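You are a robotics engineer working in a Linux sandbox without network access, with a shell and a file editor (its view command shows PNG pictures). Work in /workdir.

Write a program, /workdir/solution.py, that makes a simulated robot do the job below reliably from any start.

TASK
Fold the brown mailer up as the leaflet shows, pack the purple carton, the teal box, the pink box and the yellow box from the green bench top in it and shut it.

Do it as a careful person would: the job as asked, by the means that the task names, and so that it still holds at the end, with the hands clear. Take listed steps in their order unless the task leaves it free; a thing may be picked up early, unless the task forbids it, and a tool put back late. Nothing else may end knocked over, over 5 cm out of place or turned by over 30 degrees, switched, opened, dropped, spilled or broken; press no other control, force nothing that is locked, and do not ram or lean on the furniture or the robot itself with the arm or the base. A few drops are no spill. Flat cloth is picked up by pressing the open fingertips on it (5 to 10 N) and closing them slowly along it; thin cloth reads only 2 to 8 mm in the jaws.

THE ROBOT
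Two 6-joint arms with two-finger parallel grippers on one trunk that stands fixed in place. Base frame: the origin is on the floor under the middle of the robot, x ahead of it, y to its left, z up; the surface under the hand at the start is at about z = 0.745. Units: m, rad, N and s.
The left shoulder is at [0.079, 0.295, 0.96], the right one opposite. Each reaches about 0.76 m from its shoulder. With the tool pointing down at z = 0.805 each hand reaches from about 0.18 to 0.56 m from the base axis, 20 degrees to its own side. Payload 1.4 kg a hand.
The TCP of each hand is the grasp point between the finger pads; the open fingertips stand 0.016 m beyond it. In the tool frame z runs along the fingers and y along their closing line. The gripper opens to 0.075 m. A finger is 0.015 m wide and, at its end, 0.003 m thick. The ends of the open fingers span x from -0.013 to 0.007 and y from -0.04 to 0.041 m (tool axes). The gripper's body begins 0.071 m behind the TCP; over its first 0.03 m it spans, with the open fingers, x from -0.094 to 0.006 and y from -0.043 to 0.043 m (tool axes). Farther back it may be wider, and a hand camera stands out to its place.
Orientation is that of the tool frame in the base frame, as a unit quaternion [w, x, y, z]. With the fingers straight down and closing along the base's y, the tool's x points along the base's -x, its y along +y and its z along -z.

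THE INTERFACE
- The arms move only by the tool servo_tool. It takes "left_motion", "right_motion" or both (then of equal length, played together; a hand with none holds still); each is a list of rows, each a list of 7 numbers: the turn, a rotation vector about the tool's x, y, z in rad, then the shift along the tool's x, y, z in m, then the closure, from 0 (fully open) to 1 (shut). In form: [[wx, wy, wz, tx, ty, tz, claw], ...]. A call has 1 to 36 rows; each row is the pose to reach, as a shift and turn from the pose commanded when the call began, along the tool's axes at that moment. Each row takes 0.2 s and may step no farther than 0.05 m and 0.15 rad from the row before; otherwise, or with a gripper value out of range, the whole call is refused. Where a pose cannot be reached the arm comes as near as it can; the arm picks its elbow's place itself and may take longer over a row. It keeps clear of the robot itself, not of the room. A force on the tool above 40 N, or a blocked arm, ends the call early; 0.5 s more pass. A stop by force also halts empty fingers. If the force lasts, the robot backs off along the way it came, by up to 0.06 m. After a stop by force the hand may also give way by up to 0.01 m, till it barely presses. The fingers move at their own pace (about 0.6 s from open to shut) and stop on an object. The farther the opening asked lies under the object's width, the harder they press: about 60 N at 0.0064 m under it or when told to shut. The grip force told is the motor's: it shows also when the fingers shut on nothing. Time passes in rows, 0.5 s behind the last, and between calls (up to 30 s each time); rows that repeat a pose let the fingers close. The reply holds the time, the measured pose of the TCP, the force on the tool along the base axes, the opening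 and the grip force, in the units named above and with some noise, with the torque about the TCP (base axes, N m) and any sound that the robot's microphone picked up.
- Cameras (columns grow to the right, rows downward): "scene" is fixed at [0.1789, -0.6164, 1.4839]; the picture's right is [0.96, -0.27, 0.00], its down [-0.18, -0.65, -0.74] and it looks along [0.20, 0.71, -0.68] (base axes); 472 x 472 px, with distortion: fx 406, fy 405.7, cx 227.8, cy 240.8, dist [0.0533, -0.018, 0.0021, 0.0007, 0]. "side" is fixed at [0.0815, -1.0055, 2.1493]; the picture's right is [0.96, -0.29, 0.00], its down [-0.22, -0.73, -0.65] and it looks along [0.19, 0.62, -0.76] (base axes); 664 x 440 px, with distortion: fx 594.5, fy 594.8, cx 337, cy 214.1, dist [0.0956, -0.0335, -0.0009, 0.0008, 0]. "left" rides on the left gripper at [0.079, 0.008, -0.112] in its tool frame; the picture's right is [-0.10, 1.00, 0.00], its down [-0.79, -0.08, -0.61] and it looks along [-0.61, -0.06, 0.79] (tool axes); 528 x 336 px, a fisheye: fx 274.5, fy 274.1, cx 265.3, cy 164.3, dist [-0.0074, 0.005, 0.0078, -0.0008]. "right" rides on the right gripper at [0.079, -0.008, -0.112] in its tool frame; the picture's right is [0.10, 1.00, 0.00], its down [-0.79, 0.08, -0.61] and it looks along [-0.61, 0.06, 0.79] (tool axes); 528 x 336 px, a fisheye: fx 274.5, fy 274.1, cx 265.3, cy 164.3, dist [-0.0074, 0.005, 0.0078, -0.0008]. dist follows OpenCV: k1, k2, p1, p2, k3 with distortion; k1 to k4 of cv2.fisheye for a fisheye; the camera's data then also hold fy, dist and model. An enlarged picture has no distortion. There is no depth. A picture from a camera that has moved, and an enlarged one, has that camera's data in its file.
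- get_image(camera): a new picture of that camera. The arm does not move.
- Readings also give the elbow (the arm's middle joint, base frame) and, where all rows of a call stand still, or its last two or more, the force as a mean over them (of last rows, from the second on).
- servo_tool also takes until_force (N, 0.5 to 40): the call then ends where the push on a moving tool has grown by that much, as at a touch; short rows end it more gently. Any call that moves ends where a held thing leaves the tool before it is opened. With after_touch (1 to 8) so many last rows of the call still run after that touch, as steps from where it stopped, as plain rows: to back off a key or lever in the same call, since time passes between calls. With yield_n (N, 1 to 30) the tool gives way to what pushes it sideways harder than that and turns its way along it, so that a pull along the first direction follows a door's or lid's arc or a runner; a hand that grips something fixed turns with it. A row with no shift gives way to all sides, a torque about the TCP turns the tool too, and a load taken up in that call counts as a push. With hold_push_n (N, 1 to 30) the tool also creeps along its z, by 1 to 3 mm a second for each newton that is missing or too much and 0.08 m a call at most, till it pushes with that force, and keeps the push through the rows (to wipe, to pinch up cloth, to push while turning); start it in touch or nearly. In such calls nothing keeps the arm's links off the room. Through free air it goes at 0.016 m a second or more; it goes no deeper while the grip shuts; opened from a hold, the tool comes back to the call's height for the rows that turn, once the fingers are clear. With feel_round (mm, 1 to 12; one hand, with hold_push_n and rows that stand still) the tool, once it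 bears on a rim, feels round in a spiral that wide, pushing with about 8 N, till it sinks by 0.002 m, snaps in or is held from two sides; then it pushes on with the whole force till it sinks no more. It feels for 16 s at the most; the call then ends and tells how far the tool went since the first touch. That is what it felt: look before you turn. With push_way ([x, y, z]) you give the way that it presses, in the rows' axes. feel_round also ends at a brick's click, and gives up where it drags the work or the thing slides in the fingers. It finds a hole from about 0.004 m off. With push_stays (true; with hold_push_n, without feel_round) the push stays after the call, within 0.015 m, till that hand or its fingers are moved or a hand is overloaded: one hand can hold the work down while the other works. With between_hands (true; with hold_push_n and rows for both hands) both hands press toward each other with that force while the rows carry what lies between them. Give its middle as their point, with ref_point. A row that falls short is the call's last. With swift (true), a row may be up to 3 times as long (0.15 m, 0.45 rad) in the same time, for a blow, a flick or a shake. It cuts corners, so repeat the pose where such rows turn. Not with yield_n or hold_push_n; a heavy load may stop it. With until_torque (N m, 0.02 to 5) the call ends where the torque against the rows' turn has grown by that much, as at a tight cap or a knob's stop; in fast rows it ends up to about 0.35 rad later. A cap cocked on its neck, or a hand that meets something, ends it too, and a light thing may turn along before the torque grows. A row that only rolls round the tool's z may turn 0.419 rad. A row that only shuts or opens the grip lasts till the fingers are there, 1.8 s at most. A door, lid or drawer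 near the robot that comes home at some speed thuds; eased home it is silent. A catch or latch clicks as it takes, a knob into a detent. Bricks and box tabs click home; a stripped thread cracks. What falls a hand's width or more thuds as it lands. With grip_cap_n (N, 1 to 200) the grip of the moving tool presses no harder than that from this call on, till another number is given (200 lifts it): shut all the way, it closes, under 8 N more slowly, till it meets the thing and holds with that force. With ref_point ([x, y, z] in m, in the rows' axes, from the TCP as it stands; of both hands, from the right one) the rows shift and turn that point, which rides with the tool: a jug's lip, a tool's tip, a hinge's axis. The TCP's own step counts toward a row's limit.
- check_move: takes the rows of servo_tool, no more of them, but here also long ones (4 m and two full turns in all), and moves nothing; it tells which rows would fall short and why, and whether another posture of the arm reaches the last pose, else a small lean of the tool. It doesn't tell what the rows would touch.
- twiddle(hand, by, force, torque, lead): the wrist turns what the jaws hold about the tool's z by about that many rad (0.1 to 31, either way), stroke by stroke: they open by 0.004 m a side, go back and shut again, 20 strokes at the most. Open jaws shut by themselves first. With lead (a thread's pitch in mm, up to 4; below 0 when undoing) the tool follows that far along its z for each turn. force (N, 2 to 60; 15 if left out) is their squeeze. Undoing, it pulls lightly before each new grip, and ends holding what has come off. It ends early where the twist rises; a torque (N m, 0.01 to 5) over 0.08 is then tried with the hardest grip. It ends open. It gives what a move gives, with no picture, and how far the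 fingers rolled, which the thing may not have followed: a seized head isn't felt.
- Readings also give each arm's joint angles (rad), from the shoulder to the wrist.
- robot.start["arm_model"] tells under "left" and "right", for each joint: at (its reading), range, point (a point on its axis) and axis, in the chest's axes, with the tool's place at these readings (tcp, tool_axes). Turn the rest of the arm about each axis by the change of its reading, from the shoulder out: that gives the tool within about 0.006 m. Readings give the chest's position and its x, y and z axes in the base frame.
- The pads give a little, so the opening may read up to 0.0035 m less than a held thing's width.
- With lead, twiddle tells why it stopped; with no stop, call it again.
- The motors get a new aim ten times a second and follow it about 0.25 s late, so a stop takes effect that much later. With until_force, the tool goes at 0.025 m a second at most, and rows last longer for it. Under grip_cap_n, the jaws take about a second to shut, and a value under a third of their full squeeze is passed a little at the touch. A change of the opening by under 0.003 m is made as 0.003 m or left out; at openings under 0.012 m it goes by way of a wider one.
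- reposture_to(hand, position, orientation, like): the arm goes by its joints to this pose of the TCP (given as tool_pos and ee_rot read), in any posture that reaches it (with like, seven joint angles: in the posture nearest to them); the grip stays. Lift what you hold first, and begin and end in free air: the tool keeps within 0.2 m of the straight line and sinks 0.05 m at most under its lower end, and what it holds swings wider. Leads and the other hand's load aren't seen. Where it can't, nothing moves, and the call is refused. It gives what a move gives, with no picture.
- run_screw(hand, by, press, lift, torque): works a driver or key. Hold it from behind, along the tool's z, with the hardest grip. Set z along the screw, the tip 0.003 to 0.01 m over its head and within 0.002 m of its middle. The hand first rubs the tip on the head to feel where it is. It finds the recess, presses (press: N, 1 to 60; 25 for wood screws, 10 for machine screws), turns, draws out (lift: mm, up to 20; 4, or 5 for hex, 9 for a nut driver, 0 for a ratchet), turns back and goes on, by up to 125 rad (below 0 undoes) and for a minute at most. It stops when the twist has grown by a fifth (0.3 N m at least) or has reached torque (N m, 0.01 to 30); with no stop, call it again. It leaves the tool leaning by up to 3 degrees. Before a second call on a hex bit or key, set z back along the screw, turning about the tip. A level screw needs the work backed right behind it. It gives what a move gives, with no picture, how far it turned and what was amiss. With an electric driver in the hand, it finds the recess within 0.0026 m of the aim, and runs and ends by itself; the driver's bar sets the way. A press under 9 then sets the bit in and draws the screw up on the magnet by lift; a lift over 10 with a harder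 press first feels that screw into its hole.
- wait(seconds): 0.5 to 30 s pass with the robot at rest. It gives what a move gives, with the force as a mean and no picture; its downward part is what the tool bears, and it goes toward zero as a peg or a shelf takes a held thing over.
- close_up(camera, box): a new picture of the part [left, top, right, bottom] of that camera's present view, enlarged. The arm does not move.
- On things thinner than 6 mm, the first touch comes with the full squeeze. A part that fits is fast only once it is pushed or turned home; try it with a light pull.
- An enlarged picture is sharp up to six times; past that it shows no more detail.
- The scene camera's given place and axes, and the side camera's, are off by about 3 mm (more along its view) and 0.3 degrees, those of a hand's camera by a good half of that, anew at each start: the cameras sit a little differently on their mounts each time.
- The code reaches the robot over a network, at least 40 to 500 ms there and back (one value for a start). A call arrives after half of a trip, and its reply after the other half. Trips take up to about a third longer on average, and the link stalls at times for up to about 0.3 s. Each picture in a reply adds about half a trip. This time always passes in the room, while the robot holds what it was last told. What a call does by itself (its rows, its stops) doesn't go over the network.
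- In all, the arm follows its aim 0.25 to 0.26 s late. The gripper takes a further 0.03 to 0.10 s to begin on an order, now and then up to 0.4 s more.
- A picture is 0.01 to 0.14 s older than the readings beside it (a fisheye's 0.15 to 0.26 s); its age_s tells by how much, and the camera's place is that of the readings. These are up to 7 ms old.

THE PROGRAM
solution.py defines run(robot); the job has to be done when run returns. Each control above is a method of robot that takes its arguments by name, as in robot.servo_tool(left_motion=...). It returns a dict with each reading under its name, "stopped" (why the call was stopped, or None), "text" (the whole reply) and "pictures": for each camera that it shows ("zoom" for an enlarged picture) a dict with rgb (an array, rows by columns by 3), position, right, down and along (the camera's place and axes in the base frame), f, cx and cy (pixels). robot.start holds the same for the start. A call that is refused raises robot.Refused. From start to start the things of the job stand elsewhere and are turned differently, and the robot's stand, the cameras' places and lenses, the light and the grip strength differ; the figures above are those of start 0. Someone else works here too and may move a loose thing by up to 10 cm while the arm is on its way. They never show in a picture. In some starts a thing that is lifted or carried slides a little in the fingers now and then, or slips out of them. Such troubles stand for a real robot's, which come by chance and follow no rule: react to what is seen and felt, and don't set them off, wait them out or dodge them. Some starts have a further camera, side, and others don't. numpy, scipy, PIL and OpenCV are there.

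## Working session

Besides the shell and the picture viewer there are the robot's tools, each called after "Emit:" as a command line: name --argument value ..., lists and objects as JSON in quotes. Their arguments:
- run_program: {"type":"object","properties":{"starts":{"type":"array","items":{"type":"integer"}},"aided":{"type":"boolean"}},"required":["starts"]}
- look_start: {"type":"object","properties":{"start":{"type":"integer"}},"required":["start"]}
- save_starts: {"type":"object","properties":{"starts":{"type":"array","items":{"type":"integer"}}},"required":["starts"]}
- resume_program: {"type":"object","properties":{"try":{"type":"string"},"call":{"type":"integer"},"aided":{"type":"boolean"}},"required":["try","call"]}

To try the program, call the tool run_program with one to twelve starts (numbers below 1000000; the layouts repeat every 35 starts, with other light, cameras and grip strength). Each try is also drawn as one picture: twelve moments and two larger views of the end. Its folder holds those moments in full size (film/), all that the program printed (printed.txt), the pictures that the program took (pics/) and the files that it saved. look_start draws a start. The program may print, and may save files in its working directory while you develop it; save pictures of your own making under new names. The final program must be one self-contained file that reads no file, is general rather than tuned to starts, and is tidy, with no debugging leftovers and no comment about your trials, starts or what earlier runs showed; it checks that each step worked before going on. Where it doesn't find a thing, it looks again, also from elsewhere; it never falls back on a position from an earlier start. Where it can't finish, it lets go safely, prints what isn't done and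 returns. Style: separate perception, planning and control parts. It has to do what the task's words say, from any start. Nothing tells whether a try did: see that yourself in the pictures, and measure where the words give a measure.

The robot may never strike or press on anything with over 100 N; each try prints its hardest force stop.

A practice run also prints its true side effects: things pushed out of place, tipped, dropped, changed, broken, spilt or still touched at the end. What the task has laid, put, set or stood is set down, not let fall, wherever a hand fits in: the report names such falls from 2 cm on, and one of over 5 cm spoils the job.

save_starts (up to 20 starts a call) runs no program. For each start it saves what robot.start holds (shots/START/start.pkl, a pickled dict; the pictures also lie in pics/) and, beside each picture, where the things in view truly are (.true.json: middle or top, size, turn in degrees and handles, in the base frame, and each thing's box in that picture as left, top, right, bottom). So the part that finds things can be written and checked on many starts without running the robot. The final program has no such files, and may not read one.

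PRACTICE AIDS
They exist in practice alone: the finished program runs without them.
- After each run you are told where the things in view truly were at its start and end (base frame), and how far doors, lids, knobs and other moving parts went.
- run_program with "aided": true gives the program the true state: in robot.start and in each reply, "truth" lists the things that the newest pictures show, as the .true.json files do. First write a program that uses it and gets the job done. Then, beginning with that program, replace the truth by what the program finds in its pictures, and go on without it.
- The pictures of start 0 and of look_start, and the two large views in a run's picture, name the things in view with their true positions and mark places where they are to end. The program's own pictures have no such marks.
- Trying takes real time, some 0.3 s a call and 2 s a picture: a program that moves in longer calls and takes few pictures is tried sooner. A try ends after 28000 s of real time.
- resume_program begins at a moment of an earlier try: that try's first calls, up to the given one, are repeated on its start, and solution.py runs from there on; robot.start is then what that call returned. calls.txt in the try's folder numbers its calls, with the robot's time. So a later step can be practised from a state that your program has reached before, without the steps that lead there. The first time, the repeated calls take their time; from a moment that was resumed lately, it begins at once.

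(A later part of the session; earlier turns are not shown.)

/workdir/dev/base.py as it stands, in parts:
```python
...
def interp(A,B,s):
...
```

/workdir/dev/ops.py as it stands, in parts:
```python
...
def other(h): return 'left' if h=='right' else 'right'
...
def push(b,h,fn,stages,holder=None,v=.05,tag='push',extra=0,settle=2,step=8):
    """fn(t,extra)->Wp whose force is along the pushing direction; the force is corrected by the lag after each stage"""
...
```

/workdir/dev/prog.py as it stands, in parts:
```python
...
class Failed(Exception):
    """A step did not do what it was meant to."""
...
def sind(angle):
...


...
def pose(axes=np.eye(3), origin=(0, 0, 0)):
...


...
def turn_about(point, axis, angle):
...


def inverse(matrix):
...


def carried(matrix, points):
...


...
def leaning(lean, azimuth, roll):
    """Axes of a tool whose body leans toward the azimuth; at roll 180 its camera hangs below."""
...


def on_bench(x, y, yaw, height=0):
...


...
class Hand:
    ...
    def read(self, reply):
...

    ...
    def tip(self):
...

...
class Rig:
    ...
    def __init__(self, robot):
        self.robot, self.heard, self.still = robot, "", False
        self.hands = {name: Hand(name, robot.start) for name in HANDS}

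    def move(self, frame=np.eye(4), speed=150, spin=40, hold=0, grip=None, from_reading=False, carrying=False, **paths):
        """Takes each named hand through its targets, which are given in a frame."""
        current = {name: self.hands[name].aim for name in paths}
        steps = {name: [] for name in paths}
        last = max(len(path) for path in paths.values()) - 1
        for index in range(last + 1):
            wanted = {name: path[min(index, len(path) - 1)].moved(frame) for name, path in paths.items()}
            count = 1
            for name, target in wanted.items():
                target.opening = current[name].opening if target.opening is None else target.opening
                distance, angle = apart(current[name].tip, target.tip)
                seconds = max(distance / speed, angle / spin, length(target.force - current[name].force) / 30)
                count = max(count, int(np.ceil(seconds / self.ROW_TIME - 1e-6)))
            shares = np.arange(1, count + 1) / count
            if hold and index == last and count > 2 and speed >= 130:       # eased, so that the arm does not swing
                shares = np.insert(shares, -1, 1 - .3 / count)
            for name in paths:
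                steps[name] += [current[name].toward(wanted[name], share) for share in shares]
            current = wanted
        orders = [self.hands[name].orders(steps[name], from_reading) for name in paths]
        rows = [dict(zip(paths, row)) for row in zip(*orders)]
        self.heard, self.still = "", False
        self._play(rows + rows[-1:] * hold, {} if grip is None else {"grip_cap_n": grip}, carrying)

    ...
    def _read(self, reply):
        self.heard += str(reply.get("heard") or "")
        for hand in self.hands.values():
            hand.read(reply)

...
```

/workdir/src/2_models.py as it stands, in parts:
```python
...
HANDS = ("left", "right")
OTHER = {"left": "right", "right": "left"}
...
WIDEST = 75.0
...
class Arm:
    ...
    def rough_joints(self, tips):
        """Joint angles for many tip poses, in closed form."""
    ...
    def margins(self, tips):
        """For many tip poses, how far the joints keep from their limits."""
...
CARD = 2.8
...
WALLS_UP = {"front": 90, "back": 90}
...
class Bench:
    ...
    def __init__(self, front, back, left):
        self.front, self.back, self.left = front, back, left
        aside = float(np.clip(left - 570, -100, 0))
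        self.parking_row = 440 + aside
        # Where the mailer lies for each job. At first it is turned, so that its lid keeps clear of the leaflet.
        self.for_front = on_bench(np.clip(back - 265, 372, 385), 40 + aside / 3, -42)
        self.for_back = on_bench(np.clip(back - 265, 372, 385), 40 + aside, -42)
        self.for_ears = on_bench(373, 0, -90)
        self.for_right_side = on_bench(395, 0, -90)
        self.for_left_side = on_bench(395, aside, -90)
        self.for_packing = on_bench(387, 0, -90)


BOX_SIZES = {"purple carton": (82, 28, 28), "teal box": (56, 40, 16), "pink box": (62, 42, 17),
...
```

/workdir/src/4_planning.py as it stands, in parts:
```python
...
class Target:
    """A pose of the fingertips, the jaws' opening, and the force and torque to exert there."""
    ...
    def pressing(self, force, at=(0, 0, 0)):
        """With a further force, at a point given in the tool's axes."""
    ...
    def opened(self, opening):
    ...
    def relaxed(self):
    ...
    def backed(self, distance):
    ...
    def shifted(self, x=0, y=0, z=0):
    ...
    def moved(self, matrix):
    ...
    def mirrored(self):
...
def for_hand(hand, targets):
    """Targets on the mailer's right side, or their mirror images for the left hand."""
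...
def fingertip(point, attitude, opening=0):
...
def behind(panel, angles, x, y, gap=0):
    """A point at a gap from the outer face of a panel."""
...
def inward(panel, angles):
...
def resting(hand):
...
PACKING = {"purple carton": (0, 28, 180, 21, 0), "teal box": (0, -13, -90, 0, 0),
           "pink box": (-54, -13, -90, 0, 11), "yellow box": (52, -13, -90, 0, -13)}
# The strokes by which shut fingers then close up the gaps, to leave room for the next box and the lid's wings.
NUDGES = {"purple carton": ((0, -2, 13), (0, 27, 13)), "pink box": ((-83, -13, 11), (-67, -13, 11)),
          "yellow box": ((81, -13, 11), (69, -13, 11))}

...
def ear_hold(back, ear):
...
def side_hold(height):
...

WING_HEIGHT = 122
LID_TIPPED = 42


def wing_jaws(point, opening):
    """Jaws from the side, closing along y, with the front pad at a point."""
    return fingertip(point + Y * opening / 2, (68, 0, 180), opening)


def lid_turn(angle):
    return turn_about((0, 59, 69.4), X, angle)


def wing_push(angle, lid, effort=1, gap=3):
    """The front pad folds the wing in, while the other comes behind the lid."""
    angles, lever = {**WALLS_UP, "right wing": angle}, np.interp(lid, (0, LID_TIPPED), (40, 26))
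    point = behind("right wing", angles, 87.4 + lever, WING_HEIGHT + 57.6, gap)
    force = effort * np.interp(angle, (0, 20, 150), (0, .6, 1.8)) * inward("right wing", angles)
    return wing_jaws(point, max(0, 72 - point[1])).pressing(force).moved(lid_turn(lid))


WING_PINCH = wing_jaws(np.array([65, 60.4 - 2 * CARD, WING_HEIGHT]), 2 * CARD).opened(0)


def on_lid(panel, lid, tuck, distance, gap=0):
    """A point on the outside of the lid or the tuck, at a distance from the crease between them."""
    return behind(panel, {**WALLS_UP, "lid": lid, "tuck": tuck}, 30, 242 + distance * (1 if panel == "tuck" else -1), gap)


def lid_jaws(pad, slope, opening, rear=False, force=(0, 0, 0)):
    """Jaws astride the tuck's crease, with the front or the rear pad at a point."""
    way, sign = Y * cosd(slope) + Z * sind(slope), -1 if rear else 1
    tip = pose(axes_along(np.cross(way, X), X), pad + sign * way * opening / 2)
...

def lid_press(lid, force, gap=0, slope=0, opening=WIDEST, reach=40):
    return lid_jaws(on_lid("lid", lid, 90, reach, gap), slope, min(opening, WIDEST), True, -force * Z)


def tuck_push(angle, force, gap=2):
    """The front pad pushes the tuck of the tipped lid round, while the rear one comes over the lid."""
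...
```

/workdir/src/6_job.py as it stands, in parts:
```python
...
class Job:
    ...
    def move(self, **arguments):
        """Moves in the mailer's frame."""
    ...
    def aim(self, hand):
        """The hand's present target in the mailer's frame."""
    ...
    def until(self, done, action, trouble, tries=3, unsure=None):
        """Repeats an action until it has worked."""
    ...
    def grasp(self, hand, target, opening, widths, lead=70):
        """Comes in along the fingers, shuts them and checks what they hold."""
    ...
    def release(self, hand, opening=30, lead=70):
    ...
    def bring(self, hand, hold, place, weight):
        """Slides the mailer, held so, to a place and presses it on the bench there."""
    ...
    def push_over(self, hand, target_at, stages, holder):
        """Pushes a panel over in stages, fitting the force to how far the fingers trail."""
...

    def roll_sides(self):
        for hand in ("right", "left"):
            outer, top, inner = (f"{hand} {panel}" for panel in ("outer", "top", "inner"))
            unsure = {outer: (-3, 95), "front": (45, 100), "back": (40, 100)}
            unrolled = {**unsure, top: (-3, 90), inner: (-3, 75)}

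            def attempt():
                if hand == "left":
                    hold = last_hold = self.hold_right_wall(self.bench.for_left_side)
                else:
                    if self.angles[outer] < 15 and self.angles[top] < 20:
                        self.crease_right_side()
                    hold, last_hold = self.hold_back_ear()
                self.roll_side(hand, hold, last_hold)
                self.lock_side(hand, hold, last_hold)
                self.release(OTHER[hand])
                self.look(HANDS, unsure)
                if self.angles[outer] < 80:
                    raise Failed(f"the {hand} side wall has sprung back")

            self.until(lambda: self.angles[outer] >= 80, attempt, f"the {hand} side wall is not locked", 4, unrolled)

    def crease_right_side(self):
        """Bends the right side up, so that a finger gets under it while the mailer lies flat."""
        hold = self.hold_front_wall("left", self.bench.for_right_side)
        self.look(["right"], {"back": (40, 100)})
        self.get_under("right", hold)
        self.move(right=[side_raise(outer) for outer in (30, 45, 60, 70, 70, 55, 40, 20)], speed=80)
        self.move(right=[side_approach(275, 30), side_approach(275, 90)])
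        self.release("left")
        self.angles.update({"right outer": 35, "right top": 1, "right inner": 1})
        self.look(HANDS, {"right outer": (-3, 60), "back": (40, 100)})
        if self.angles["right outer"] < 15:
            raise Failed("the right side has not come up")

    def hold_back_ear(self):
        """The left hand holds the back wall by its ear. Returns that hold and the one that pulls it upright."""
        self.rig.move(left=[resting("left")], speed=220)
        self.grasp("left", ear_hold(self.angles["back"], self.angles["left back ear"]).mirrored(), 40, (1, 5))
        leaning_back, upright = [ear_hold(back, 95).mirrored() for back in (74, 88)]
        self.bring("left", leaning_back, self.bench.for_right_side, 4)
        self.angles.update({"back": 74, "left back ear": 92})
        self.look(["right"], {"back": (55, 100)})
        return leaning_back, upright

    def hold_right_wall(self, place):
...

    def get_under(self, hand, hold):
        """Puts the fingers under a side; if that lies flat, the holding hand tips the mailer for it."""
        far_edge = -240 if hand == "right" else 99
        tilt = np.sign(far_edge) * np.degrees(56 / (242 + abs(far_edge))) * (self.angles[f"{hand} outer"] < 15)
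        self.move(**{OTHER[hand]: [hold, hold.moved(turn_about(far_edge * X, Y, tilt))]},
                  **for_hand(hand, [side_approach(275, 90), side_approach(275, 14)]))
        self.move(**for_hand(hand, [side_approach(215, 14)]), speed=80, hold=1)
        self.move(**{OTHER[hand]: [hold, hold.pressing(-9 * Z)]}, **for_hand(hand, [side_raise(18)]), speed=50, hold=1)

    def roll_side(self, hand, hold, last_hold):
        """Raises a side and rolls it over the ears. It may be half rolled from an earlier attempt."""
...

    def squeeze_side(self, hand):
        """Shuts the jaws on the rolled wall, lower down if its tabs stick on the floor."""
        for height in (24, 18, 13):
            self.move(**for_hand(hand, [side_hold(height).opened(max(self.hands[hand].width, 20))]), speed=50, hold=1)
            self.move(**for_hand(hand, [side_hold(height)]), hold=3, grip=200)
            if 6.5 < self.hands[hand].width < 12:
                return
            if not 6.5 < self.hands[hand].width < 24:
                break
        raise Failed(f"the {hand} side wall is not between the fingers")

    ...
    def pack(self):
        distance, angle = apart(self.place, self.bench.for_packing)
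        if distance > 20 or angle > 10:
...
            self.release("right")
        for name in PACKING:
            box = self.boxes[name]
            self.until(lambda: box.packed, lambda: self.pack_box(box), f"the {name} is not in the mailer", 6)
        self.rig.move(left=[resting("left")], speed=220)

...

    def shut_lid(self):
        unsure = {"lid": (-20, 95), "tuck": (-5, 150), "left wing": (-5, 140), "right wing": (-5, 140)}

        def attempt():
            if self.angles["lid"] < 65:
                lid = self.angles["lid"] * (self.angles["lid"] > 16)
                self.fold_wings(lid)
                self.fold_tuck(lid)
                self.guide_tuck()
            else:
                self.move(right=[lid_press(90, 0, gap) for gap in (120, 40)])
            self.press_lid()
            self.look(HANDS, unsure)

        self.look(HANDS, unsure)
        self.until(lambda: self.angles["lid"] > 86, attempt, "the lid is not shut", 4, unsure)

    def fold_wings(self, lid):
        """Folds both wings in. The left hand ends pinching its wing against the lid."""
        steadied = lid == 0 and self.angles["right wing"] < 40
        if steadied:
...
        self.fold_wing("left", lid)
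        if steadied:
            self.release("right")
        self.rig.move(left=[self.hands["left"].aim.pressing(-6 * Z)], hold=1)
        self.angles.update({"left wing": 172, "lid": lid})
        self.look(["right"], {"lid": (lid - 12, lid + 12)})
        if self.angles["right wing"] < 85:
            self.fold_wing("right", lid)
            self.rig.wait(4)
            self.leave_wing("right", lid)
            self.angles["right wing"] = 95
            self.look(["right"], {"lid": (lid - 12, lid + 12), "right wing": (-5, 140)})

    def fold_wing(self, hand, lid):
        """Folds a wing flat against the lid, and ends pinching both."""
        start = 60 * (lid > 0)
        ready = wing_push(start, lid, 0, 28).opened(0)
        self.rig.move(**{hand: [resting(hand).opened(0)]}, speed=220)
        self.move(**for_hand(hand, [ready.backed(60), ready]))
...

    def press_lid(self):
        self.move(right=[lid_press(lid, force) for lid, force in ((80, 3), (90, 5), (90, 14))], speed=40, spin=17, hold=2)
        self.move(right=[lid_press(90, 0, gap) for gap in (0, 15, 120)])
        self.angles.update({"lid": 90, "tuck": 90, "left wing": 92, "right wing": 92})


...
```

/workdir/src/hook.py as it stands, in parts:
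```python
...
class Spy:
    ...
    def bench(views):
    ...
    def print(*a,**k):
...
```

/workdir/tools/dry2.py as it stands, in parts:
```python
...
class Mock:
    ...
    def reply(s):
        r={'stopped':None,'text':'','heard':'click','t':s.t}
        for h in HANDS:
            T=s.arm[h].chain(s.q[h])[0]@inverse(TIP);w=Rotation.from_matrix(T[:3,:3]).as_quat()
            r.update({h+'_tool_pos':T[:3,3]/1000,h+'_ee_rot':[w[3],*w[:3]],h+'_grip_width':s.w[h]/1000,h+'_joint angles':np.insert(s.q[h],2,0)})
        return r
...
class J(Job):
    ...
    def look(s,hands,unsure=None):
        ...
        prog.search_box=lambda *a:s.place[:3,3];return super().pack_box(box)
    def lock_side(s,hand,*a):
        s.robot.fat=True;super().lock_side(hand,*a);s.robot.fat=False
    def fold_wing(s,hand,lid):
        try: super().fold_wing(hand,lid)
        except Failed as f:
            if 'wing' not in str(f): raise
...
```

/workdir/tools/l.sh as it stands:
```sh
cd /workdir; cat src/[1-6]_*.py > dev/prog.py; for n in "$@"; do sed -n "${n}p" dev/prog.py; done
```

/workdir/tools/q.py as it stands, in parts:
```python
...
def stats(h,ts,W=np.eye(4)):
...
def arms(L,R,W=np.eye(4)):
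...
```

```bash
cd /workdir; cat > /tmp/e1.py <<'EOF'
import sys; sys.path.insert(0,'tools'); from ed import *
sub(5,'''self.robot, self.heard, self.still = robot, "", False''','''self.robot, self.clicks, self.still = robot, 0, False''')
sub(5,'''        self.heard, self.still = "", False
''','''        self.still = False
''')
sub(5,'''        self.heard += str(reply.get("heard") or "")''','''        self.clicks += str(reply.get("heard")).count("click")''')
sub(4,'''((-83, -13, 11), (-67, -13, 11))''','''((-83, -13, 11), (-66, -13, 11))''')
sub(4,'''((81, -13, 11), (69, -13, 11))''','''((81, -13, 11), (62, -13, 11))''')
cut(6,'''    def roll_sides(self):''','''    def crease_right_side(self):''','''    def roll_sides(self):
        for hand in ("right", "left"):
            outer, top, inner = (f"{hand} {panel}" for panel in ("outer", "top", "inner"))
            unsure, clicks = {outer: (-3, 95), "front": (45, 100), "back": (40, 100)}, self.rig.clicks
            unrolled = {**unsure, top: (-3, 90), inner: (-3, 125)}

            def attempt():
                standing = self.angles[outer] > 80
                if hand == "left":
                    hold = last_hold = self.hold_wall("right", self.bench.for_left_side)
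                else:
                    if self.angles[outer] < 15 and self.angles[top] < 20:
                        self.crease_right_side()
                    hold, last_hold = self.hold_back_ear(max(74, self.angles["back"] * standing))
                if standing:
                    self.grasp(hand, for_hand(hand, [side_hold(45)])[hand][0], 44, (6.5, 24), 80)
                else:
                    self.roll_side(hand, hold, last_hold)
                self.lock_side(hand, last_hold)
                self.release(OTHER[hand])
                self.look(HANDS, unsure)

            self.until(lambda: self.rig.clicks > clicks and self.angles[outer] > 80, attempt,
                       f"the {hand} side wall is not locked", 4, unrolled)

''')
cut(6,'''    def hold_back_ear(self):''','''    def get_under(''','''    def hold_back_ear(self, back):
        """The left hand holds the back wall at an angle. Returns that hold and the one that pulls it upright."""
        self.rig.move(left=[resting("left")], speed=220)
        self.grasp("left", ear_hold(self.angles["back"], self.angles["left back ear"]).mirrored(), 40, (1, 5))
        leaning_back, upright = [ear_hold(angle, 95).mirrored() for angle in (back, 89)]
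        self.bring("left", leaning_back, self.bench.for_right_side, 4)
        self.angles.update({"back": back, "left back ear": 92})
        self.look(["right"], {"back": (55, 100)})
        return leaning_back, upright

    def hold_wall(self, hand, place):
        """Takes hold of a finished side wall and slides the mailer to a place."""
        self.rig.move(**{hand: [resting(hand)]}, speed=220)
        self.grasp(hand, for_hand(hand, [side_hold(45)])[hand][0], 34, (6.5, 12), 80)
        hold = Target(inverse(self.place) @ self.hands[hand].tip, 0)
        self.bring(hand, hold, place, 8)
        self.look([OTHER[hand]])
        return hold

''')
cut(6,'''    def lock_side(''','''    def squeeze_side(''','''    def lock_side(self, hand, last_hold):
        """Presses the rolled wall down until its tabs click home. The ears under it must lie level for that."""
        holder, clicks = OTHER[hand], self.rig.clicks
        drift = (inverse(self.place) @ self.hands[holder].tip - self.aim(holder).tip)[:3, 3]
        for further in np.array([0, 3, -4]) * (hand == "right"):
            pulled = last_hold.moved(turn_about(59 * Y, X, further)).shifted(*drift)
            self.move(**{holder: [pulled.pressing(-9 * Z)]}, speed=50, hold=2)
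            self.squeeze_side(hand)
            try:
                for height, force, grip in ((24, 24, 15), (19, 23, 13.5), (15, 21, 12), (12, 19, 10)):
                    if self.rig.clicks == clicks:
                        self.move(**for_hand(hand, [side_hold(height).pressing(-force * Z)]), speed=12, hold=2, grip=grip)
            except Failed as failure:
                print(f"Easing off: {failure}.")
            self.rig.move(**{hand: [Target(self.hands[hand].tip, 0)]})
            self.move(**{hand: [self.aim(hand).opened(14)]}, hold=3, grip=200)
            if self.rig.clicks > clicks:
                break
        self.release(hand, 24, 110)
        self.angles.update({f"{hand} outer": 90, f"{hand} top": 80, f"{hand} inner": 100, f"{hand} front ear": 90,
                            f"{hand} back ear": 90, "front": 89, "back": 90})
        if self.rig.clicks == clicks:
            raise Failed(f"the {hand} side wall has not clicked home")

''')
sub(6,'''            self.move(**for_hand(hand, [side_hold(height).opened(max(self.hands[hand].width, 20))]), speed=50, hold=1)''',
'''            self.move(**for_hand(hand, [side_hold(height).opened(max(self.hands[hand].width, 16))]), speed=50, hold=1)''')
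sub(6,'''            self.hold_right_wall(self.bench.for_packing)
            self.release("right")
        for name in PACKING:''','''            self.hold_wall("right", self.bench.for_packing)
            self.release("right")
        for name in PACKING:''')
cut(6,'''    def shut_lid(self):''','''    def press_lid(self):''','''    def shut_lid(self):
        unsure = {"lid": (-20, 95), "tuck": (-5, 150)}

        def attempt():
            if self.angles["lid"] < 62:
                self.fold_wings()
                self.until(self.guide_tuck, self.fold_tuck, "the tuck does not go in", 3)
                self.leave_tuck()
            else:
                self.move(right=[lid_press(90, 0, gap) for gap in (150, 55)])
            self.press_lid()
            self.look(HANDS, unsure)

        self.look(HANDS, unsure)
        self.until(lambda: self.angles["lid"] > 86, attempt, "the lid is not shut", 4, unsure)

    def fold_wings(self):
        """Folds both wings in. The left hand ends pinching its wing against the lid."""
        lid = self.angles["lid"] * (self.angles["lid"] > 16)
        if self.angles["left wing"] < 80:
            height = WING_LOW
            self.hold_wall("left", self.bench.for_packing)
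            self.pinch_wings(["right"], lid, height)
            self.release("left")
            self.move(right=[self.aim("right").pressing(-5 * Z)], hold=1)
            self.look(["left"], {"lid": (lid - 12, lid + 12)})
            self.pinch_wings(["left"], lid, WING_HIGH)
        else:
            height = WING_HIGH
            self.pinch_wings(HANDS, lid, height)
        self.move(left=[self.aim("left").pressing(-3 * Z)], right=[self.aim("right").relaxed()])
        self.leave_wing("right", lid, height)
        self.look(["right"], {"lid": (lid - 12, lid + 12)})
        self.angles["lid"] = lid

    def pinch_wings(self, hands, lid, height):
        """Folds a wing flat against the lid and pinches both. Two hands that do so steady each other."""
        def each(targets):
            return {hand: for_hand(hand, targets)[hand] for hand in hands}

        start = 60 * (lid > 0)
        ready = wing_push(start, lid, height, 0, 28).opened(0)
        self.rig.move(**{hand: [resting(hand).opened(0)] for hand in hands}, speed=220)
        self.move(**each([ready.backed(60), ready]))
        self.move(**each([wing_push(angle, lid, height) for angle in range(start, 151, 15)]), speed=60, hold=1)
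        self.move(**each([wing_pinch(lid, height)]), hold=3, grip=200)
        for hand in hands:
            if not 4 < self.hands[hand].width < 8:
                raise Failed(f"the {hand} wing is not folded")
            self.angles[f"{hand} wing"] = 104

    def leave_wing(self, hand, lid, height):
        path = [wing_push(angle, lid, height, max(0, (angle - 97) / 53)) for angle in range(165, 70, -15)]
        self.move(**for_hand(hand, path), speed=50, grip=200)
        self.rig.move(**{hand: [self.hands[hand].aim.backed(70), resting(hand)]})

    def fold_tuck(self):
        """The left hand tips the lid; the right folds the tuck and ends with it squeezed toward the lid."""
        lids = np.linspace(self.angles["lid"], LID_TIPPED, 7)[1:]
        self.move(left=[wing_pinch(lid, WING_HIGH).mirrored().pressing(-2.5 * Z) for lid in lids], speed=50, spin=17, hold=1)
        pinch, start = self.aim("left"), np.clip(self.angles["tuck"], 0, 70)

        def target_at(angle, extra):
            return tuck_push(angle, np.interp(angle - start, (0, 15, 105), (0, 2.2, 3.8)) + extra)

        def holder(push):
            moment = push.torque + np.cross((push.tip - pinch.tip)[:3, 3], push.force)
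            return Target(pinch.tip, 0, pinch.force - .7 * push.force * (1, 1, 0), -.8 * moment * X)

        ready = tuck_push(start, 0, 16)
        self.move(right=[ready.shifted(170, 0, 15), ready])
        self.move(right=[tuck_push(start, 0, 4)], speed=50)
        self.push_over("right", target_at, [start, *[angle for angle in (40, 75, 105) if angle > start + 10]], holder)
        self.move(right=[tuck_push(105, 0, 0).pressing(-3 * Z).opened(28)], left=[pinch], hold=7, grip=14)
        self.angles.update({"lid": LID_TIPPED, "tuck": 55})

    def guide_tuck(self):
        """Both hands lower the lid with the tuck squeezed. Tells whether that has gone in behind the front wall."""
        right, lids = self.hands["right"], np.linspace(LID_TIPPED, LID_TUCKED, 5)[1:]
        if 31 < right.width < 58:
            self.move(left=[wing_pinch(lid, WING_HIGH).mirrored() for lid in lids],
                      right=[astride_tuck(lid, right.width).opened(28) for lid in lids], speed=40, spin=17, hold=2)
            self.angles["lid"] = LID_TUCKED
            if right.width > 29 and (right.tip - right.aim.tip)[2, 3] < 9:
                return True
        return False

    def leave_tuck(self):
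        """The left hand lets its wing go, and the right comes off the tuck with one pad on the lid."""
        span = max(self.hands["right"].width, 36)
        self.move(right=[self.aim("right").opened(span + 1)])
        self.leave_wing("left", LID_TUCKED, WING_HIGH)
        self.move(right=[lid_press(lid, 3, 0, slope, span + wider, span / 2 / sind(32.5))
                         for lid, slope, wider in ((69, 28, 4), (71, 20, 10), (72, 8, 18), (73, 0, WIDEST))],
                  speed=40, spin=17, hold=1, grip=200)

''')
sub(6,'''                self.until(self.guide_tuck, self.fold_tuck, "the tuck does not go in", 3)
''','''                self.put_tuck_in()
''')
sub(6,'''    def fold_tuck(self):''','''    def put_tuck_in(self):
        for _ in range(3):
            self.fold_tuck()
            if self.guide_tuck():
                return
            print("Trying again: the tuck has not gone in.")
            free = self.aim("right").relaxed().opened(WIDEST)
            self.move(right=[free, free, free.shifted(z=70), free.shifted(170, 0, 70)], grip=200)
        raise Failed("the tuck does not go in")

    def fold_tuck(self):''')
sub(6,'''        self.angles.update({"lid": 90, "tuck": 90, "left wing": 92, "right wing": 92})''','''        self.angles.update({"lid": 90, "tuck": 90})''')
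sub(4,'''WING_HEIGHT = 122
LID_TIPPED = 42
''','''WING_LOW, WING_HIGH = 122, 147      # low, the lid gives least; high, the finger stays over the side wall
LID_TIPPED, LID_TUCKED = 42, 66
''')
cut(4,'''def wing_push(''','''def on_lid(''','''def wing_push(angle, lid, height, effort=1, gap=3):
    """The front pad folds the wing in, while the other comes behind the lid."""
    angles, lever = {**WALLS_UP, "right wing": angle}, np.interp(lid, (0, LID_TUCKED), (40, 20))
    point = behind("right wing", angles, 87.4 + lever, height + 57.6, gap)
    force = effort * np.interp(angle, (0, 20, 150), (0, .6, 1.8)) * inward("right wing", angles)
    return wing_jaws(point, max(0, 72 - point[1])).pressing(force).moved(lid_turn(lid))


def wing_pinch(lid, height):
    return wing_jaws(np.array([65, 60.4 - 2 * CARD, height]), 2 * CARD).opened(0).moved(lid_turn(lid))


''')
sub(4,'''def lid_press(''','''def astride_tuck(lid, span):
    """Jaws on the wedge of the lid and the tuck, where this is folded as far as the wings let it."""
    return lid_jaws(on_lid("tuck", lid, 115, span / 2 / sind(32.5)), lid - 32.5, span, force=-3 * Z)


def lid_press(''')
s=open('tools/dry2.py').read()
s=s.replace("'heard':'click'","'heard':'click' if getattr(s,'fat',0) and s.n%5==0 else ''").replace('''    def fold_wing(s,hand,lid):
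        try: super().fold_wing(hand,lid)''','''    def guide_tuck(s):
        s.hands['right'].width=44;super().guide_tuck();return True
    def pinch_wings(s,*a):
        try: super().pinch_wings(*a)''')
open('tools/dry2.py','w').write(s)
EOF
python3 /tmp/e1.py; sh tools/l.sh; timeout 550 python3 -u tools/dry2.py 0 21 2>&1 | cut -c1-160 | grep -v turn_back
```

```text
Trying again: reach guide_tuck:2099/put_tuck_in:2068 side -1 tip [375.  65. 845.] z [ 0.34 -0.93 -0.15] q [ 0.36  0.74  2.8  -1.74  0.73 -1.35] m -0.20.
Trying again: reach guide_tuck:2099/put_tuck_in:2068 side -1 tip [375.  65. 845.] z [ 0.34 -0.93 -0.15] q [ 0.36  0.74  2.8  -1.74  0.73 -1.35] m -0.20.
Trying again: reach guide_tuck:2099/put_tuck_in:2068 side -1 tip [375.  65. 845.] z [ 0.34 -0.93 -0.15] q [ 0.36  0.74  2.8  -1.74  0.73 -1.35] m -0.20.
Trying again: reach guide_tuck:2099/put_tuck_in:2068 side -1 tip [375.  65. 845.] z [ 0.34 -0.93 -0.15] q [ 0.36  0.74  2.8  -1.74  0.73 -1.35] m -0.20.
Trying again: reach guide_tuck:2099/put_tuck_in:2068 side -1 tip [375.  65. 845.] z [ 0.34 -0.93 -0.15] q [ 0.36  0.74  2.8  -1.74  0.73 -1.35] m -0.20.
Trying again: reach guide_tuck:2099/put_tuck_in:2068 side -1 tip [375.  65. 845.] z [ 0.34 -0.93 -0.15] q [ 0.36  0.74  2.8  -1.74  0.73 -1.35] m -0.20.
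Trying again: reach guide_tuck:2099/put_tuck_in:2068 side -1 tip [375.  65. 845.] z [ 0.34 -0.93 -0.15] q [ 0.36  0.74  2.8  -1.74  0.73 -1.35] m -0.20.
0 [52, 109, 159, 60, 132, 138, 160] 403 [185. 675. 630.] piLyeLteRteLpuRpuL [ 280  440 -120] [530 440  15] [370 440  15] [ 450  440 -165] puLteLpiLyeL fold the 
Trying again: reach guide_tuck:2099/put_tuck_in:2068 side -1 tip [375.  65. 845.] z [ 0.34 -0.93 -0.15] q [ 0.36  0.74  2.8  -1.74  0.73 -1.35] m -0.20.
21 [53, 114, 111, 60, 132, 138, 174] 390 [140. 630. 500.] piLyeLpuRpuLteRteL [320 370  15] [570 370  15] [ 410  370 -165] [ 490  370 -165] puLteLpiLyeL fold the
('body left', 'release:1453/attempt:1844') 2 [(-2.35, 21), (-2.15, 0)]
('near right j6', 'pinch_wings:2052/fold_wings:2031') 2 [(0.16, 0), (0.16, 21)]
('near left j6', 'pinch_wings:2052/fold_wings:2035') 2 [(0.14, 0), (0.14, 21)]
('body right', 'pick:1591/transfer:1622') 1 [(-1.85, 21)]
```

```bash
cd /workdir; cat > /tmp/s.py <<'EOF'
import sys; sys.path.insert(0,'tools')
from q import *
def T(lid,a,az=0,h=147): return fingertip(np.array([65,57.6,h]),(a,az,180)).moved(lid_turn(lid)).mirrored()
for x,y in ((387,0),(420,0),(387,-50),(420,-50),(450,-50),(420,-90)):
    W=on_bench(x,y,-90);print('mailer',x,y)
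    for a in (45,60,68,80,95,110):
        out=[]
        for lid in (0,20,42,55,66):
            t=T(lid,a);q=A['left'].rough_joints(np.array([W@t.tip]))[0];m=np.minimum(q-A['left'].low,A['left'].high-q)
            out.append(f'{m.min():5.2f}j{m.argmin()+1}')
        print('  ',a,*out, stats('left',[T(66,a)],W))
EOF
python3 /tmp/s.py
```

```text
mailer 387 0
   45  0.81j5  0.91j3  0.45j3  0.26j3 -0.04j4 m -0.04@0 body -6 low 88
   60  0.54j5  0.65j5  0.41j3  0.26j3 -0.18j4 m -0.18@0 body -17 low 78
   68  0.40j5  0.49j5  0.42j3  0.21j4 -0.20j4 m -0.20@0 body -13 low 69
   80  0.20j5  0.26j5  0.32j5  0.06j4 -0.23j4 m -0.23@0 body 9 low 57
   95 -0.51j4 -0.68j4 -0.80j4 -0.82j4 -0.77j4 m -0.77@0 body 55 low 31
   110 -1.15j4 -1.45j4 -1.41j4 -1.18j4 -0.95j4 m -0.95@0 body 129 low -7
mailer 420 0
   45  0.72j4  0.93j6  0.57j3  0.37j3  0.07j4 m 0.07@0 body 2 low 88
   60  0.53j5  0.63j5  0.55j3  0.38j3 -0.03j4 m -0.03@0 body 7 low 78
   68  0.39j5  0.47j5  0.56j3  0.33j4 -0.05j4 m -0.05@0 body 17 low 69
   80  0.19j5  0.25j5  0.30j5  0.20j4 -0.08j4 m -0.08@0 body 42 low 57
   95 -0.43j4 -0.62j4 -0.76j4 -0.77j4 -0.72j4 m -0.72@0 body 90 low 26
   110 -1.04j4 -1.34j4 -1.52j4 -1.29j4 -1.07j4 m -1.07@0 body 154 low -6
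mailer 387 -50
   45  0.85j5  0.99j3  0.56j3  0.39j3  0.09j4 m 0.09@0 body -6 low 87
   60  0.60j5  0.75j5  0.49j3  0.31j4 -0.09j4 m -0.09@0 body -14 low 78
   68  0.47j5  0.59j5  0.49j3  0.20j4 -0.15j4 m -0.15@0 body -9 low 69
   80  0.30j5  0.38j5  0.30j4  0.01j4 -0.22j4 m -0.22@0 body 13 low 57
   95 -0.20j4 -0.31j4 -0.41j4 -0.45j4 -0.47j4 m -0.47@0 body 54 low 43
   110 -0.90j4 -1.14j4 -1.40j4 -1.64j4 -1.48j4 m -1.48@0 body 128 low -33
mailer 420 -50
   45  0.79j4  1.01j5  0.67j3  0.49j3  0.17j4 m 0.17@0 body 6 low 87
   60  0.58j5  0.72j5  0.62j3  0.40j4  0.03j4 m 0.03@0 body 10 low 78
   68  0.45j5  0.57j5  0.62j3  0.30j4 -0.02j4 m -0.02@0 body 20 low 69
   80  0.28j5  0.36j5  0.41j4  0.14j4 -0.09j4 m -0.09@0 body 45 low 57
   95 -0.12j4 -0.24j4 -0.33j4 -0.36j4 -0.36j4 m -0.36@0 body 86 low 43
   110 -0.81j4 -1.06j4 -1.34j4 -1.69j4 -1.50j4 m -1.50@0 body 143 low -30
mailer 450 -50
   45  0.67j4  0.99j5  0.78j3  0.59j3  0.25j4 m 0.25@0 body 25 low 87
   60  0.57j5  0.70j5  0.74j3  0.48j4  0.13j4 m 0.13@0 body 36 low 78
   68  0.44j5  0.55j5  0.67j5  0.39j4  0.08j4 m 0.08@0 body 48 low 69
   80  0.27j5  0.34j5  0.42j5  0.24j4  0.02j4 m 0.02@0 body 74 low 57
   95 -0.05j4 -0.17j4 -0.26j4 -0.28j4 -0.28j4 m -0.28@0 body 115 low 43
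   110 -0.71j4 -0.97j4 -1.26j4 -1.76j4 -1.56j4 m -1.56@0 body 135 low -26
mailer 420 -90
   45  0.81j4  1.07j5  0.78j3  0.60j3  0.26j4 m 0.26@0 body 9 low 87
   60  0.63j5  0.79j5  0.70j3  0.43j4  0.09j4 m 0.09@0 body 14 low 78
   68  0.51j5  0.64j5  0.66j4  0.32j4  0.03j4 m 0.03@0 body 24 low 69
   80  0.36j5  0.45j5  0.39j4  0.15j4 -0.05j4 m -0.05@0 body 48 low 57
   95  0.02j4 -0.09j4 -0.19j4 -0.23j4 -0.25j4 m -0.25@0 body 88 low 43
   110 -0.64j4 -0.85j4 -1.04j4 -1.14j4 -1.20j4 m -1.20@0 body 134 low -32
```

```bash
cd /workdir; cat > /tmp/s.py <<'EOF'
import sys; sys.path.insert(0,'tools')
from q import *
def T(lid,a,slack,h=147):
    t=fingertip(np.array([65,57.6,h]),(a,0,180));p=(t.moved(lid_turn(lid))).tip[:3,3]
    return Target(pose(t.moved(lid_turn(lid-slack)).tip[:3,:3],p),0).mirrored()
R=[tuck_push(0,0,16).shifted(170,0,15),tuck_push(0,0,16),tuck_push(50,0),tuck_push(105,0),astride_tuck(66,44),lid_press(73,0),lid_press(90,0)]
Rw=[wing_push(0,0,122,0,28).backed(60),wing_push(0,0,122,0,28),wing_push(75,0,122),wing_push(150,0,122),wing_pinch(0,122)]
Lw=[t.mirrored() for t in [wing_push(0,0,147,0,28).backed(60),wing_push(0,0,147,0,28),wing_push(75,0,147),wing_push(150,0,147),wing_pinch(0,147)]]
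def m(h,ts,W): return A[h].margins([W@t.tip for t in ts]).min()
res=[]
for x in (390,410,430,450):
  for y in (0,-40,-80,-120):
    for yaw in (-120,-105,-90,-75,-60):
        W=on_bench(x,y,yaw)
        for a in (45,55,68):
            L=[T(66,a,6)]
            b=int(stats('left',L,W).split()[3])
            v=(m('left',L,W),m('right',R,W),m('right',Rw,W),m('left',Lw,W),m('left',[side_hold(45).mirrored()],W))
            res.append((min(*v,b/100),x,y,yaw,a,b,np.round(v,2)))
res.sort(key=lambda r:-r[0])
for r in res[:14]: print(r[1:])
print()
for r in [r for r in res if r[3]==-90][:8]: print(r[1:])
EOF
python3 /tmp/s.py
```

```text
(410, 0, -90, 45, 20, array([0.27, 0.22, 0.27, 0.21, 1.11]))
(390, 0, -90, 45, 15, array([0.21, 0.26, 0.26, 0.26, 1.05]))
(410, 0, -90, 55, 15, array([0.16, 0.22, 0.27, 0.21, 1.11]))
(430, 0, -90, 45, 29, array([0.32, 0.17, 0.23, 0.14, 1.08]))
(430, 0, -90, 55, 28, array([0.23, 0.17, 0.23, 0.14, 1.08]))
(430, 0, -90, 68, 37, array([0.15, 0.17, 0.23, 0.14, 1.08]))
(410, 0, -90, 68, 20, array([0.07, 0.22, 0.27, 0.21, 1.11]))
(390, 0, -90, 55, 6, array([0.08, 0.26, 0.26, 0.26, 1.05]))
(450, 0, -90, 45, 41, array([0.37, 0.1 , 0.15, 0.06, 1.05]))
(450, 0, -90, 55, 43, array([0.29, 0.1 , 0.15, 0.06, 1.05]))
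(450, 0, -90, 68, 56, array([0.22, 0.1 , 0.15, 0.06, 1.05]))
(390, -40, -90, 45, 15, array([0.28, 0.34, 0.04, 0.35, 1.07]))
(390, -40, -90, 55, 6, array([0.13, 0.34, 0.04, 0.35, 1.07]))
(410, -40, -90, 45, 22, array([0.33, 0.31, 0.03, 0.35, 1.04]))

(410, 0, -90, 45, 20, array([0.27, 0.22, 0.27, 0.21, 1.11]))
(390, 0, -90, 45, 15, array([0.21, 0.26, 0.26, 0.26, 1.05]))
(410, 0, -90, 55, 15, array([0.16, 0.22, 0.27, 0.21, 1.11]))
(430, 0, -90, 45, 29, array([0.32, 0.17, 0.23, 0.14, 1.08]))
(430, 0, -90, 55, 28, array([0.23, 0.17, 0.23, 0.14, 1.08]))
(430, 0, -90, 68, 37, array([0.15, 0.17, 0.23, 0.14, 1.08]))
(410, 0, -90, 68, 20, array([0.07, 0.22, 0.27, 0.21, 1.11]))
(390, 0, -90, 55, 6, array([0.08, 0.26, 0.26, 0.26, 1.05]))
```

```bash
cd /workdir; cat > /tmp/s.py <<'EOF'
import sys; sys.path.insert(0,'tools')
from q import *
def T(lid,a,slack,h=147):
    t=fingertip(np.array([65,57.6,h]),(a,0,180));p=(t.moved(lid_turn(lid))).tip[:3,3]
    return Target(pose(t.moved(lid_turn(lid-slack)).tip[:3,:3],p),0).mirrored()
print(T(0,68,0).tip.round(2))
for x in (400,412):
  W=on_bench(x,0,-90)
  for lid,slack in ((42,0),(65,4),(65,8),(65,12)):
    print(x,lid,slack,end=': ')
    for a in (50,58,68):
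        L=[T(lid,a,slack)];R=[astride_tuck(lid,44)] if lid>42 else [tuck_push(0,0,16),tuck_push(50,0),tuck_push(105,0)]
        print(a,stats('left',L,W)[:18],'arms',arms(L,R,W),end=' | ')
    print()
EOF
python3 /tmp/s.py
```

```text
[[ -0.37   0.     0.93 -65.  ]
 [  0.     1.     0.    57.6 ]
 [ -0.93   0.    -0.37 147.  ]
 [  0.     0.     0.     1.  ]]
400 42 0: 50 m 0.48@0 body 106  arms -9 | 58 m 0.47@0 body 97 l arms 6 | 68 m 0.48@0 body 89 l arms 25 | 
400 65 4: 50 m 0.15@0 body 11 l arms -9 | 58 m 0.07@0 body 7 lo arms 6 | 68 m 0.01@0 body 10 l arms 25 | 
400 65 8: 50 m 0.25@0 body 24 l arms -6 | 58 m 0.21@0 body 19 l arms 8 | 68 m 0.12@0 body 19 l arms 26 | 
400 65 12: 50 m 0.28@0 body 38 l arms -1 | 58 m 0.29@0 body 32 l arms 11 | 68 m 0.23@0 body 29 l arms 28 | 
412 42 0: 50 m 0.52@0 body 112  arms -9 | 58 m 0.51@0 body 105  arms 6 | 68 m 0.53@0 body 98 l arms 25 | 
412 65 4: 50 m 0.19@0 body 16 l arms -9 | 58 m 0.12@0 body 14 l arms 6 | 68 m 0.06@0 body 20 l arms 25 | 
412 65 8: 50 m 0.30@0 body 29 l arms -6 | 58 m 0.25@0 body 26 l arms 8 | 68 m 0.16@0 body 29 l arms 26 | 
412 65 12: 50 m 0.32@0 body 43 l arms -1 | 58 m 0.33@0 body 39 l arms 11 | 68 m 0.27@0 body 39 l arms 28 | 
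```

```bash
cd /workdir; cat > /tmp/e1.py <<'EOF'
import sys; sys.path.insert(0,'tools'); from ed import *
sub(2,'''        self.for_packing = on_bench(387, 0, -90)
''','''        self.for_packing = on_bench(387, 0, -90)
        self.for_lid = on_bench(408, 0, -90)
''')
sub(6,'self.hold_wall("left", self.bench.for_packing)','self.hold_wall("left", self.bench.for_lid)')
cut(4,'''def wing_jaws(''','''def on_lid(''','''def lid_turn(angle):
    return turn_about((0, 59, 69.4), X, angle)


def wing_jaws(pad, opening, lid):
    """Jaws from the side, with the front pad at a point that tips with the lid. The wrist follows only so far."""
    tipped = lid_turn(min(lid, 53))[:3, :3]
    return Target(pose(tipped @ leaning(68, 0, 180), carried(lid_turn(lid), pad) + tipped[:, 1] * opening / 2), opening)


def wing_push(angle, lid, height, effort=1, gap=3):
    """The front pad folds the wing in, while the other comes behind the lid."""
    angles, lever = {**WALLS_UP, "right wing": angle}, np.interp(lid, (0, LID_TUCKED), (40, 20))
    pad = behind("right wing", angles, 87.4 + lever, height + 57.6, gap)
    force = effort * np.interp(angle, (0, 20, 150), (0, .6, 1.8)) * inward("right wing", {**angles, "lid": lid})
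    return wing_jaws(pad, max(0, 72 - pad[1]), lid).pressing(force)


def wing_pinch(lid, height, opening=2 * CARD):
    return wing_jaws(np.array([65, 60.4 - opening, height]), opening, lid)


''')
sub(4,'LID_TIPPED, LID_TUCKED = 42, 66','LID_TIPPED, LID_TUCKED = 42, 65')
sub(6,'each([wing_pinch(lid, height)])','each([wing_pinch(lid, height).opened(0)])')
sub(6,'''        self.move(left=[wing_pinch(lid, WING_HIGH).mirrored().pressing(-2.5 * Z) for lid in lids], speed=50, spin=17, hold=1)
''','''        path = [wing_pinch(lid, WING_HIGH).opened(0 if lid < 54 else 13).pressing(-2.5 * Z) for lid in lids]
        self.move(**for_hand("left", path), speed=50, spin=17, hold=1, grip=200)
''')
sub(6,'''            self.move(left=[wing_pinch(lid, WING_HIGH).mirrored() for lid in lids],''','''            self.move(left=[wing_pinch(lid, WING_HIGH, 13).mirrored() for lid in lids],''')
EOF
python3 /tmp/e1.py; sh tools/l.sh; timeout 550 python3 -u tools/dry2.py 0 21 2>&1 | cut -c1-160 | grep -v turn_back
```

```text
0 [52, 109, 159, 60, 132, 138, 160, 104] 309 [185. 675. 630.] piLyeLteRteLpuRpuL [ 280  440 -120] [530 440  15] [370 440  15] [ 450  440 -165] puLteLpiLyeL 
21 [53, 114, 111, 60, 132, 138, 174, 104] 296 [140. 630. 500.] piLyeLpuRpuLteRteL [320 370  15] [570 370  15] [ 410  370 -165] [ 490  370 -165] puLteLpiLyeL 
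('body left', 'release:1455/attempt:1846') 2 [(-2.35, 21), (-2.15, 0)]
('near left j3', 'leave_wing:2065/leave_tuck:2113') 2 [(0.19, 0), (0.19, 21)]
('near right j4', 'press_lid:2120/attempt:2021') 2 [(0.12, 0), (0.12, 21)]
('near right j4', 'attempt:2022/shut_lid:2025') 2 [(0.14, 0), (0.14, 21)]
('body right', 'pick:1593/transfer:1624') 1 [(-1.85, 21)]
```

```bash
cd /workdir; for s in 1 24 9 20 0 25 19 14; do echo "-- $s: $(grep '== STEP' runs/075_start$s/log.txt | awk '{printf "%s ",$2}')"; awk '/== STEP roll/{exit} /!!/' runs/075_start$s/log.txt | cut -c1-150; done; grep -B7 -m1 "arm was blocked" runs/075_start24/log.txt | cut -c1-190; grep -c "LOOK raise_front\|LOOK push_front\|lift_front_edge l" runs/075_start*/log.txt
```

```text
-- 1: 0s 90s 230s 374s 439s 584s 
-- 24: 0s 116s 282s 499s 571s 733s 935s 1166s 
#188 383s !! stopped in row 6 (right hand): the arm was blocked (hand on something outside); the commanded pose is now the measured one
#190 386s !! failed push_over stopped in row 6 (right hand): the arm was blocked (hand on something outside); the commanded pose is now the measured o
#190 386s !! PRINT Trying again: stopped in row 6 (right hand): the arm was blocked (hand on something outside); the commanded pose is now the measure
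#289 654s LOOK fold_ears d(0.2 0.4 -0.5) f=81/91 b=65/64 Lfe=106/93 Lbe=89/86 mis 0.009 0.7s !! OFF
-- 9: 0s 104s 259s 389s 458s 613s 808s 
-- 20: 0s 102s 244s 400s 465s 613s 786s 1022s 
#262 540s LOOK fold_ears d(1.4 0.7 0.7) f=81/90 b=64/64 Lfe=104/91 Lbe=93/89 mis 0.005 0.9s !! OFF
-- 0: 0s 83s 218s 455s 517s 659s 818s 
#254 390s !! stopped in row 9 (left hand): the held thing left the tool; the commanded pose is now the measured one
-- 25: 0s 100s 276s 457s 524s 741s 924s 1134s 
#82 120s !! PRINT Trying again: the pink box is not in the jaws.
#285 565s !! stopped in row 26 (right hand): the force on the tool passed its limit at 40 N (the readings are from after the stop); the commanded pose
-- 19: 0s 87s 278s 423s 488s 632s 798s 
#82 109s !! PRINT Trying again: the yellow box is not in the jaws.
#195 329s !! stopped in row 9 (left hand): the held thing left the tool; the commanded pose is now the measured one
-- 14: 0s 99s 295s 439s 506s 656s 830s 
#74 99s BOX teal True (677 -335 33) d(1.0 0.4 9.0) !! OFF
#181 366s push_front_wall l(-25 32 25)e(-4 -6 -4) r(233 -338 185)e(-2 -2 -3) | 
#182 369s push_front_wall l(-25 32 1)e(0 -5 0)F(0 0 -14) | 
#183 374s push_front_wall r(52 -122 43)e(0 -8 -7) | 
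#184 376s push_front_wall r(52 -122 21)e(-1 -1 -2) | 
#185 378s push_front_wall r(52 -122 21)e(-1 -2 -1) | 
#186 379s push_front_wall r(52 -122 21)e(2 3 3) | 
#187 381s push_front_wall r(52 -106 18)e(3 -1 -4) | 
#188 383s !! stopped in row 6 (right hand): the arm was blocked (hand on something outside); the commanded pose is now the measured one
runs/075_start0/log.txt:29
runs/075_start1/log.txt:20
runs/075_start14/log.txt:11
runs/075_start19/log.txt:20
runs/075_start20/log.txt:20
runs/075_start24/log.txt:21
runs/075_start25/log.txt:11
runs/075_start9/log.txt:11
```

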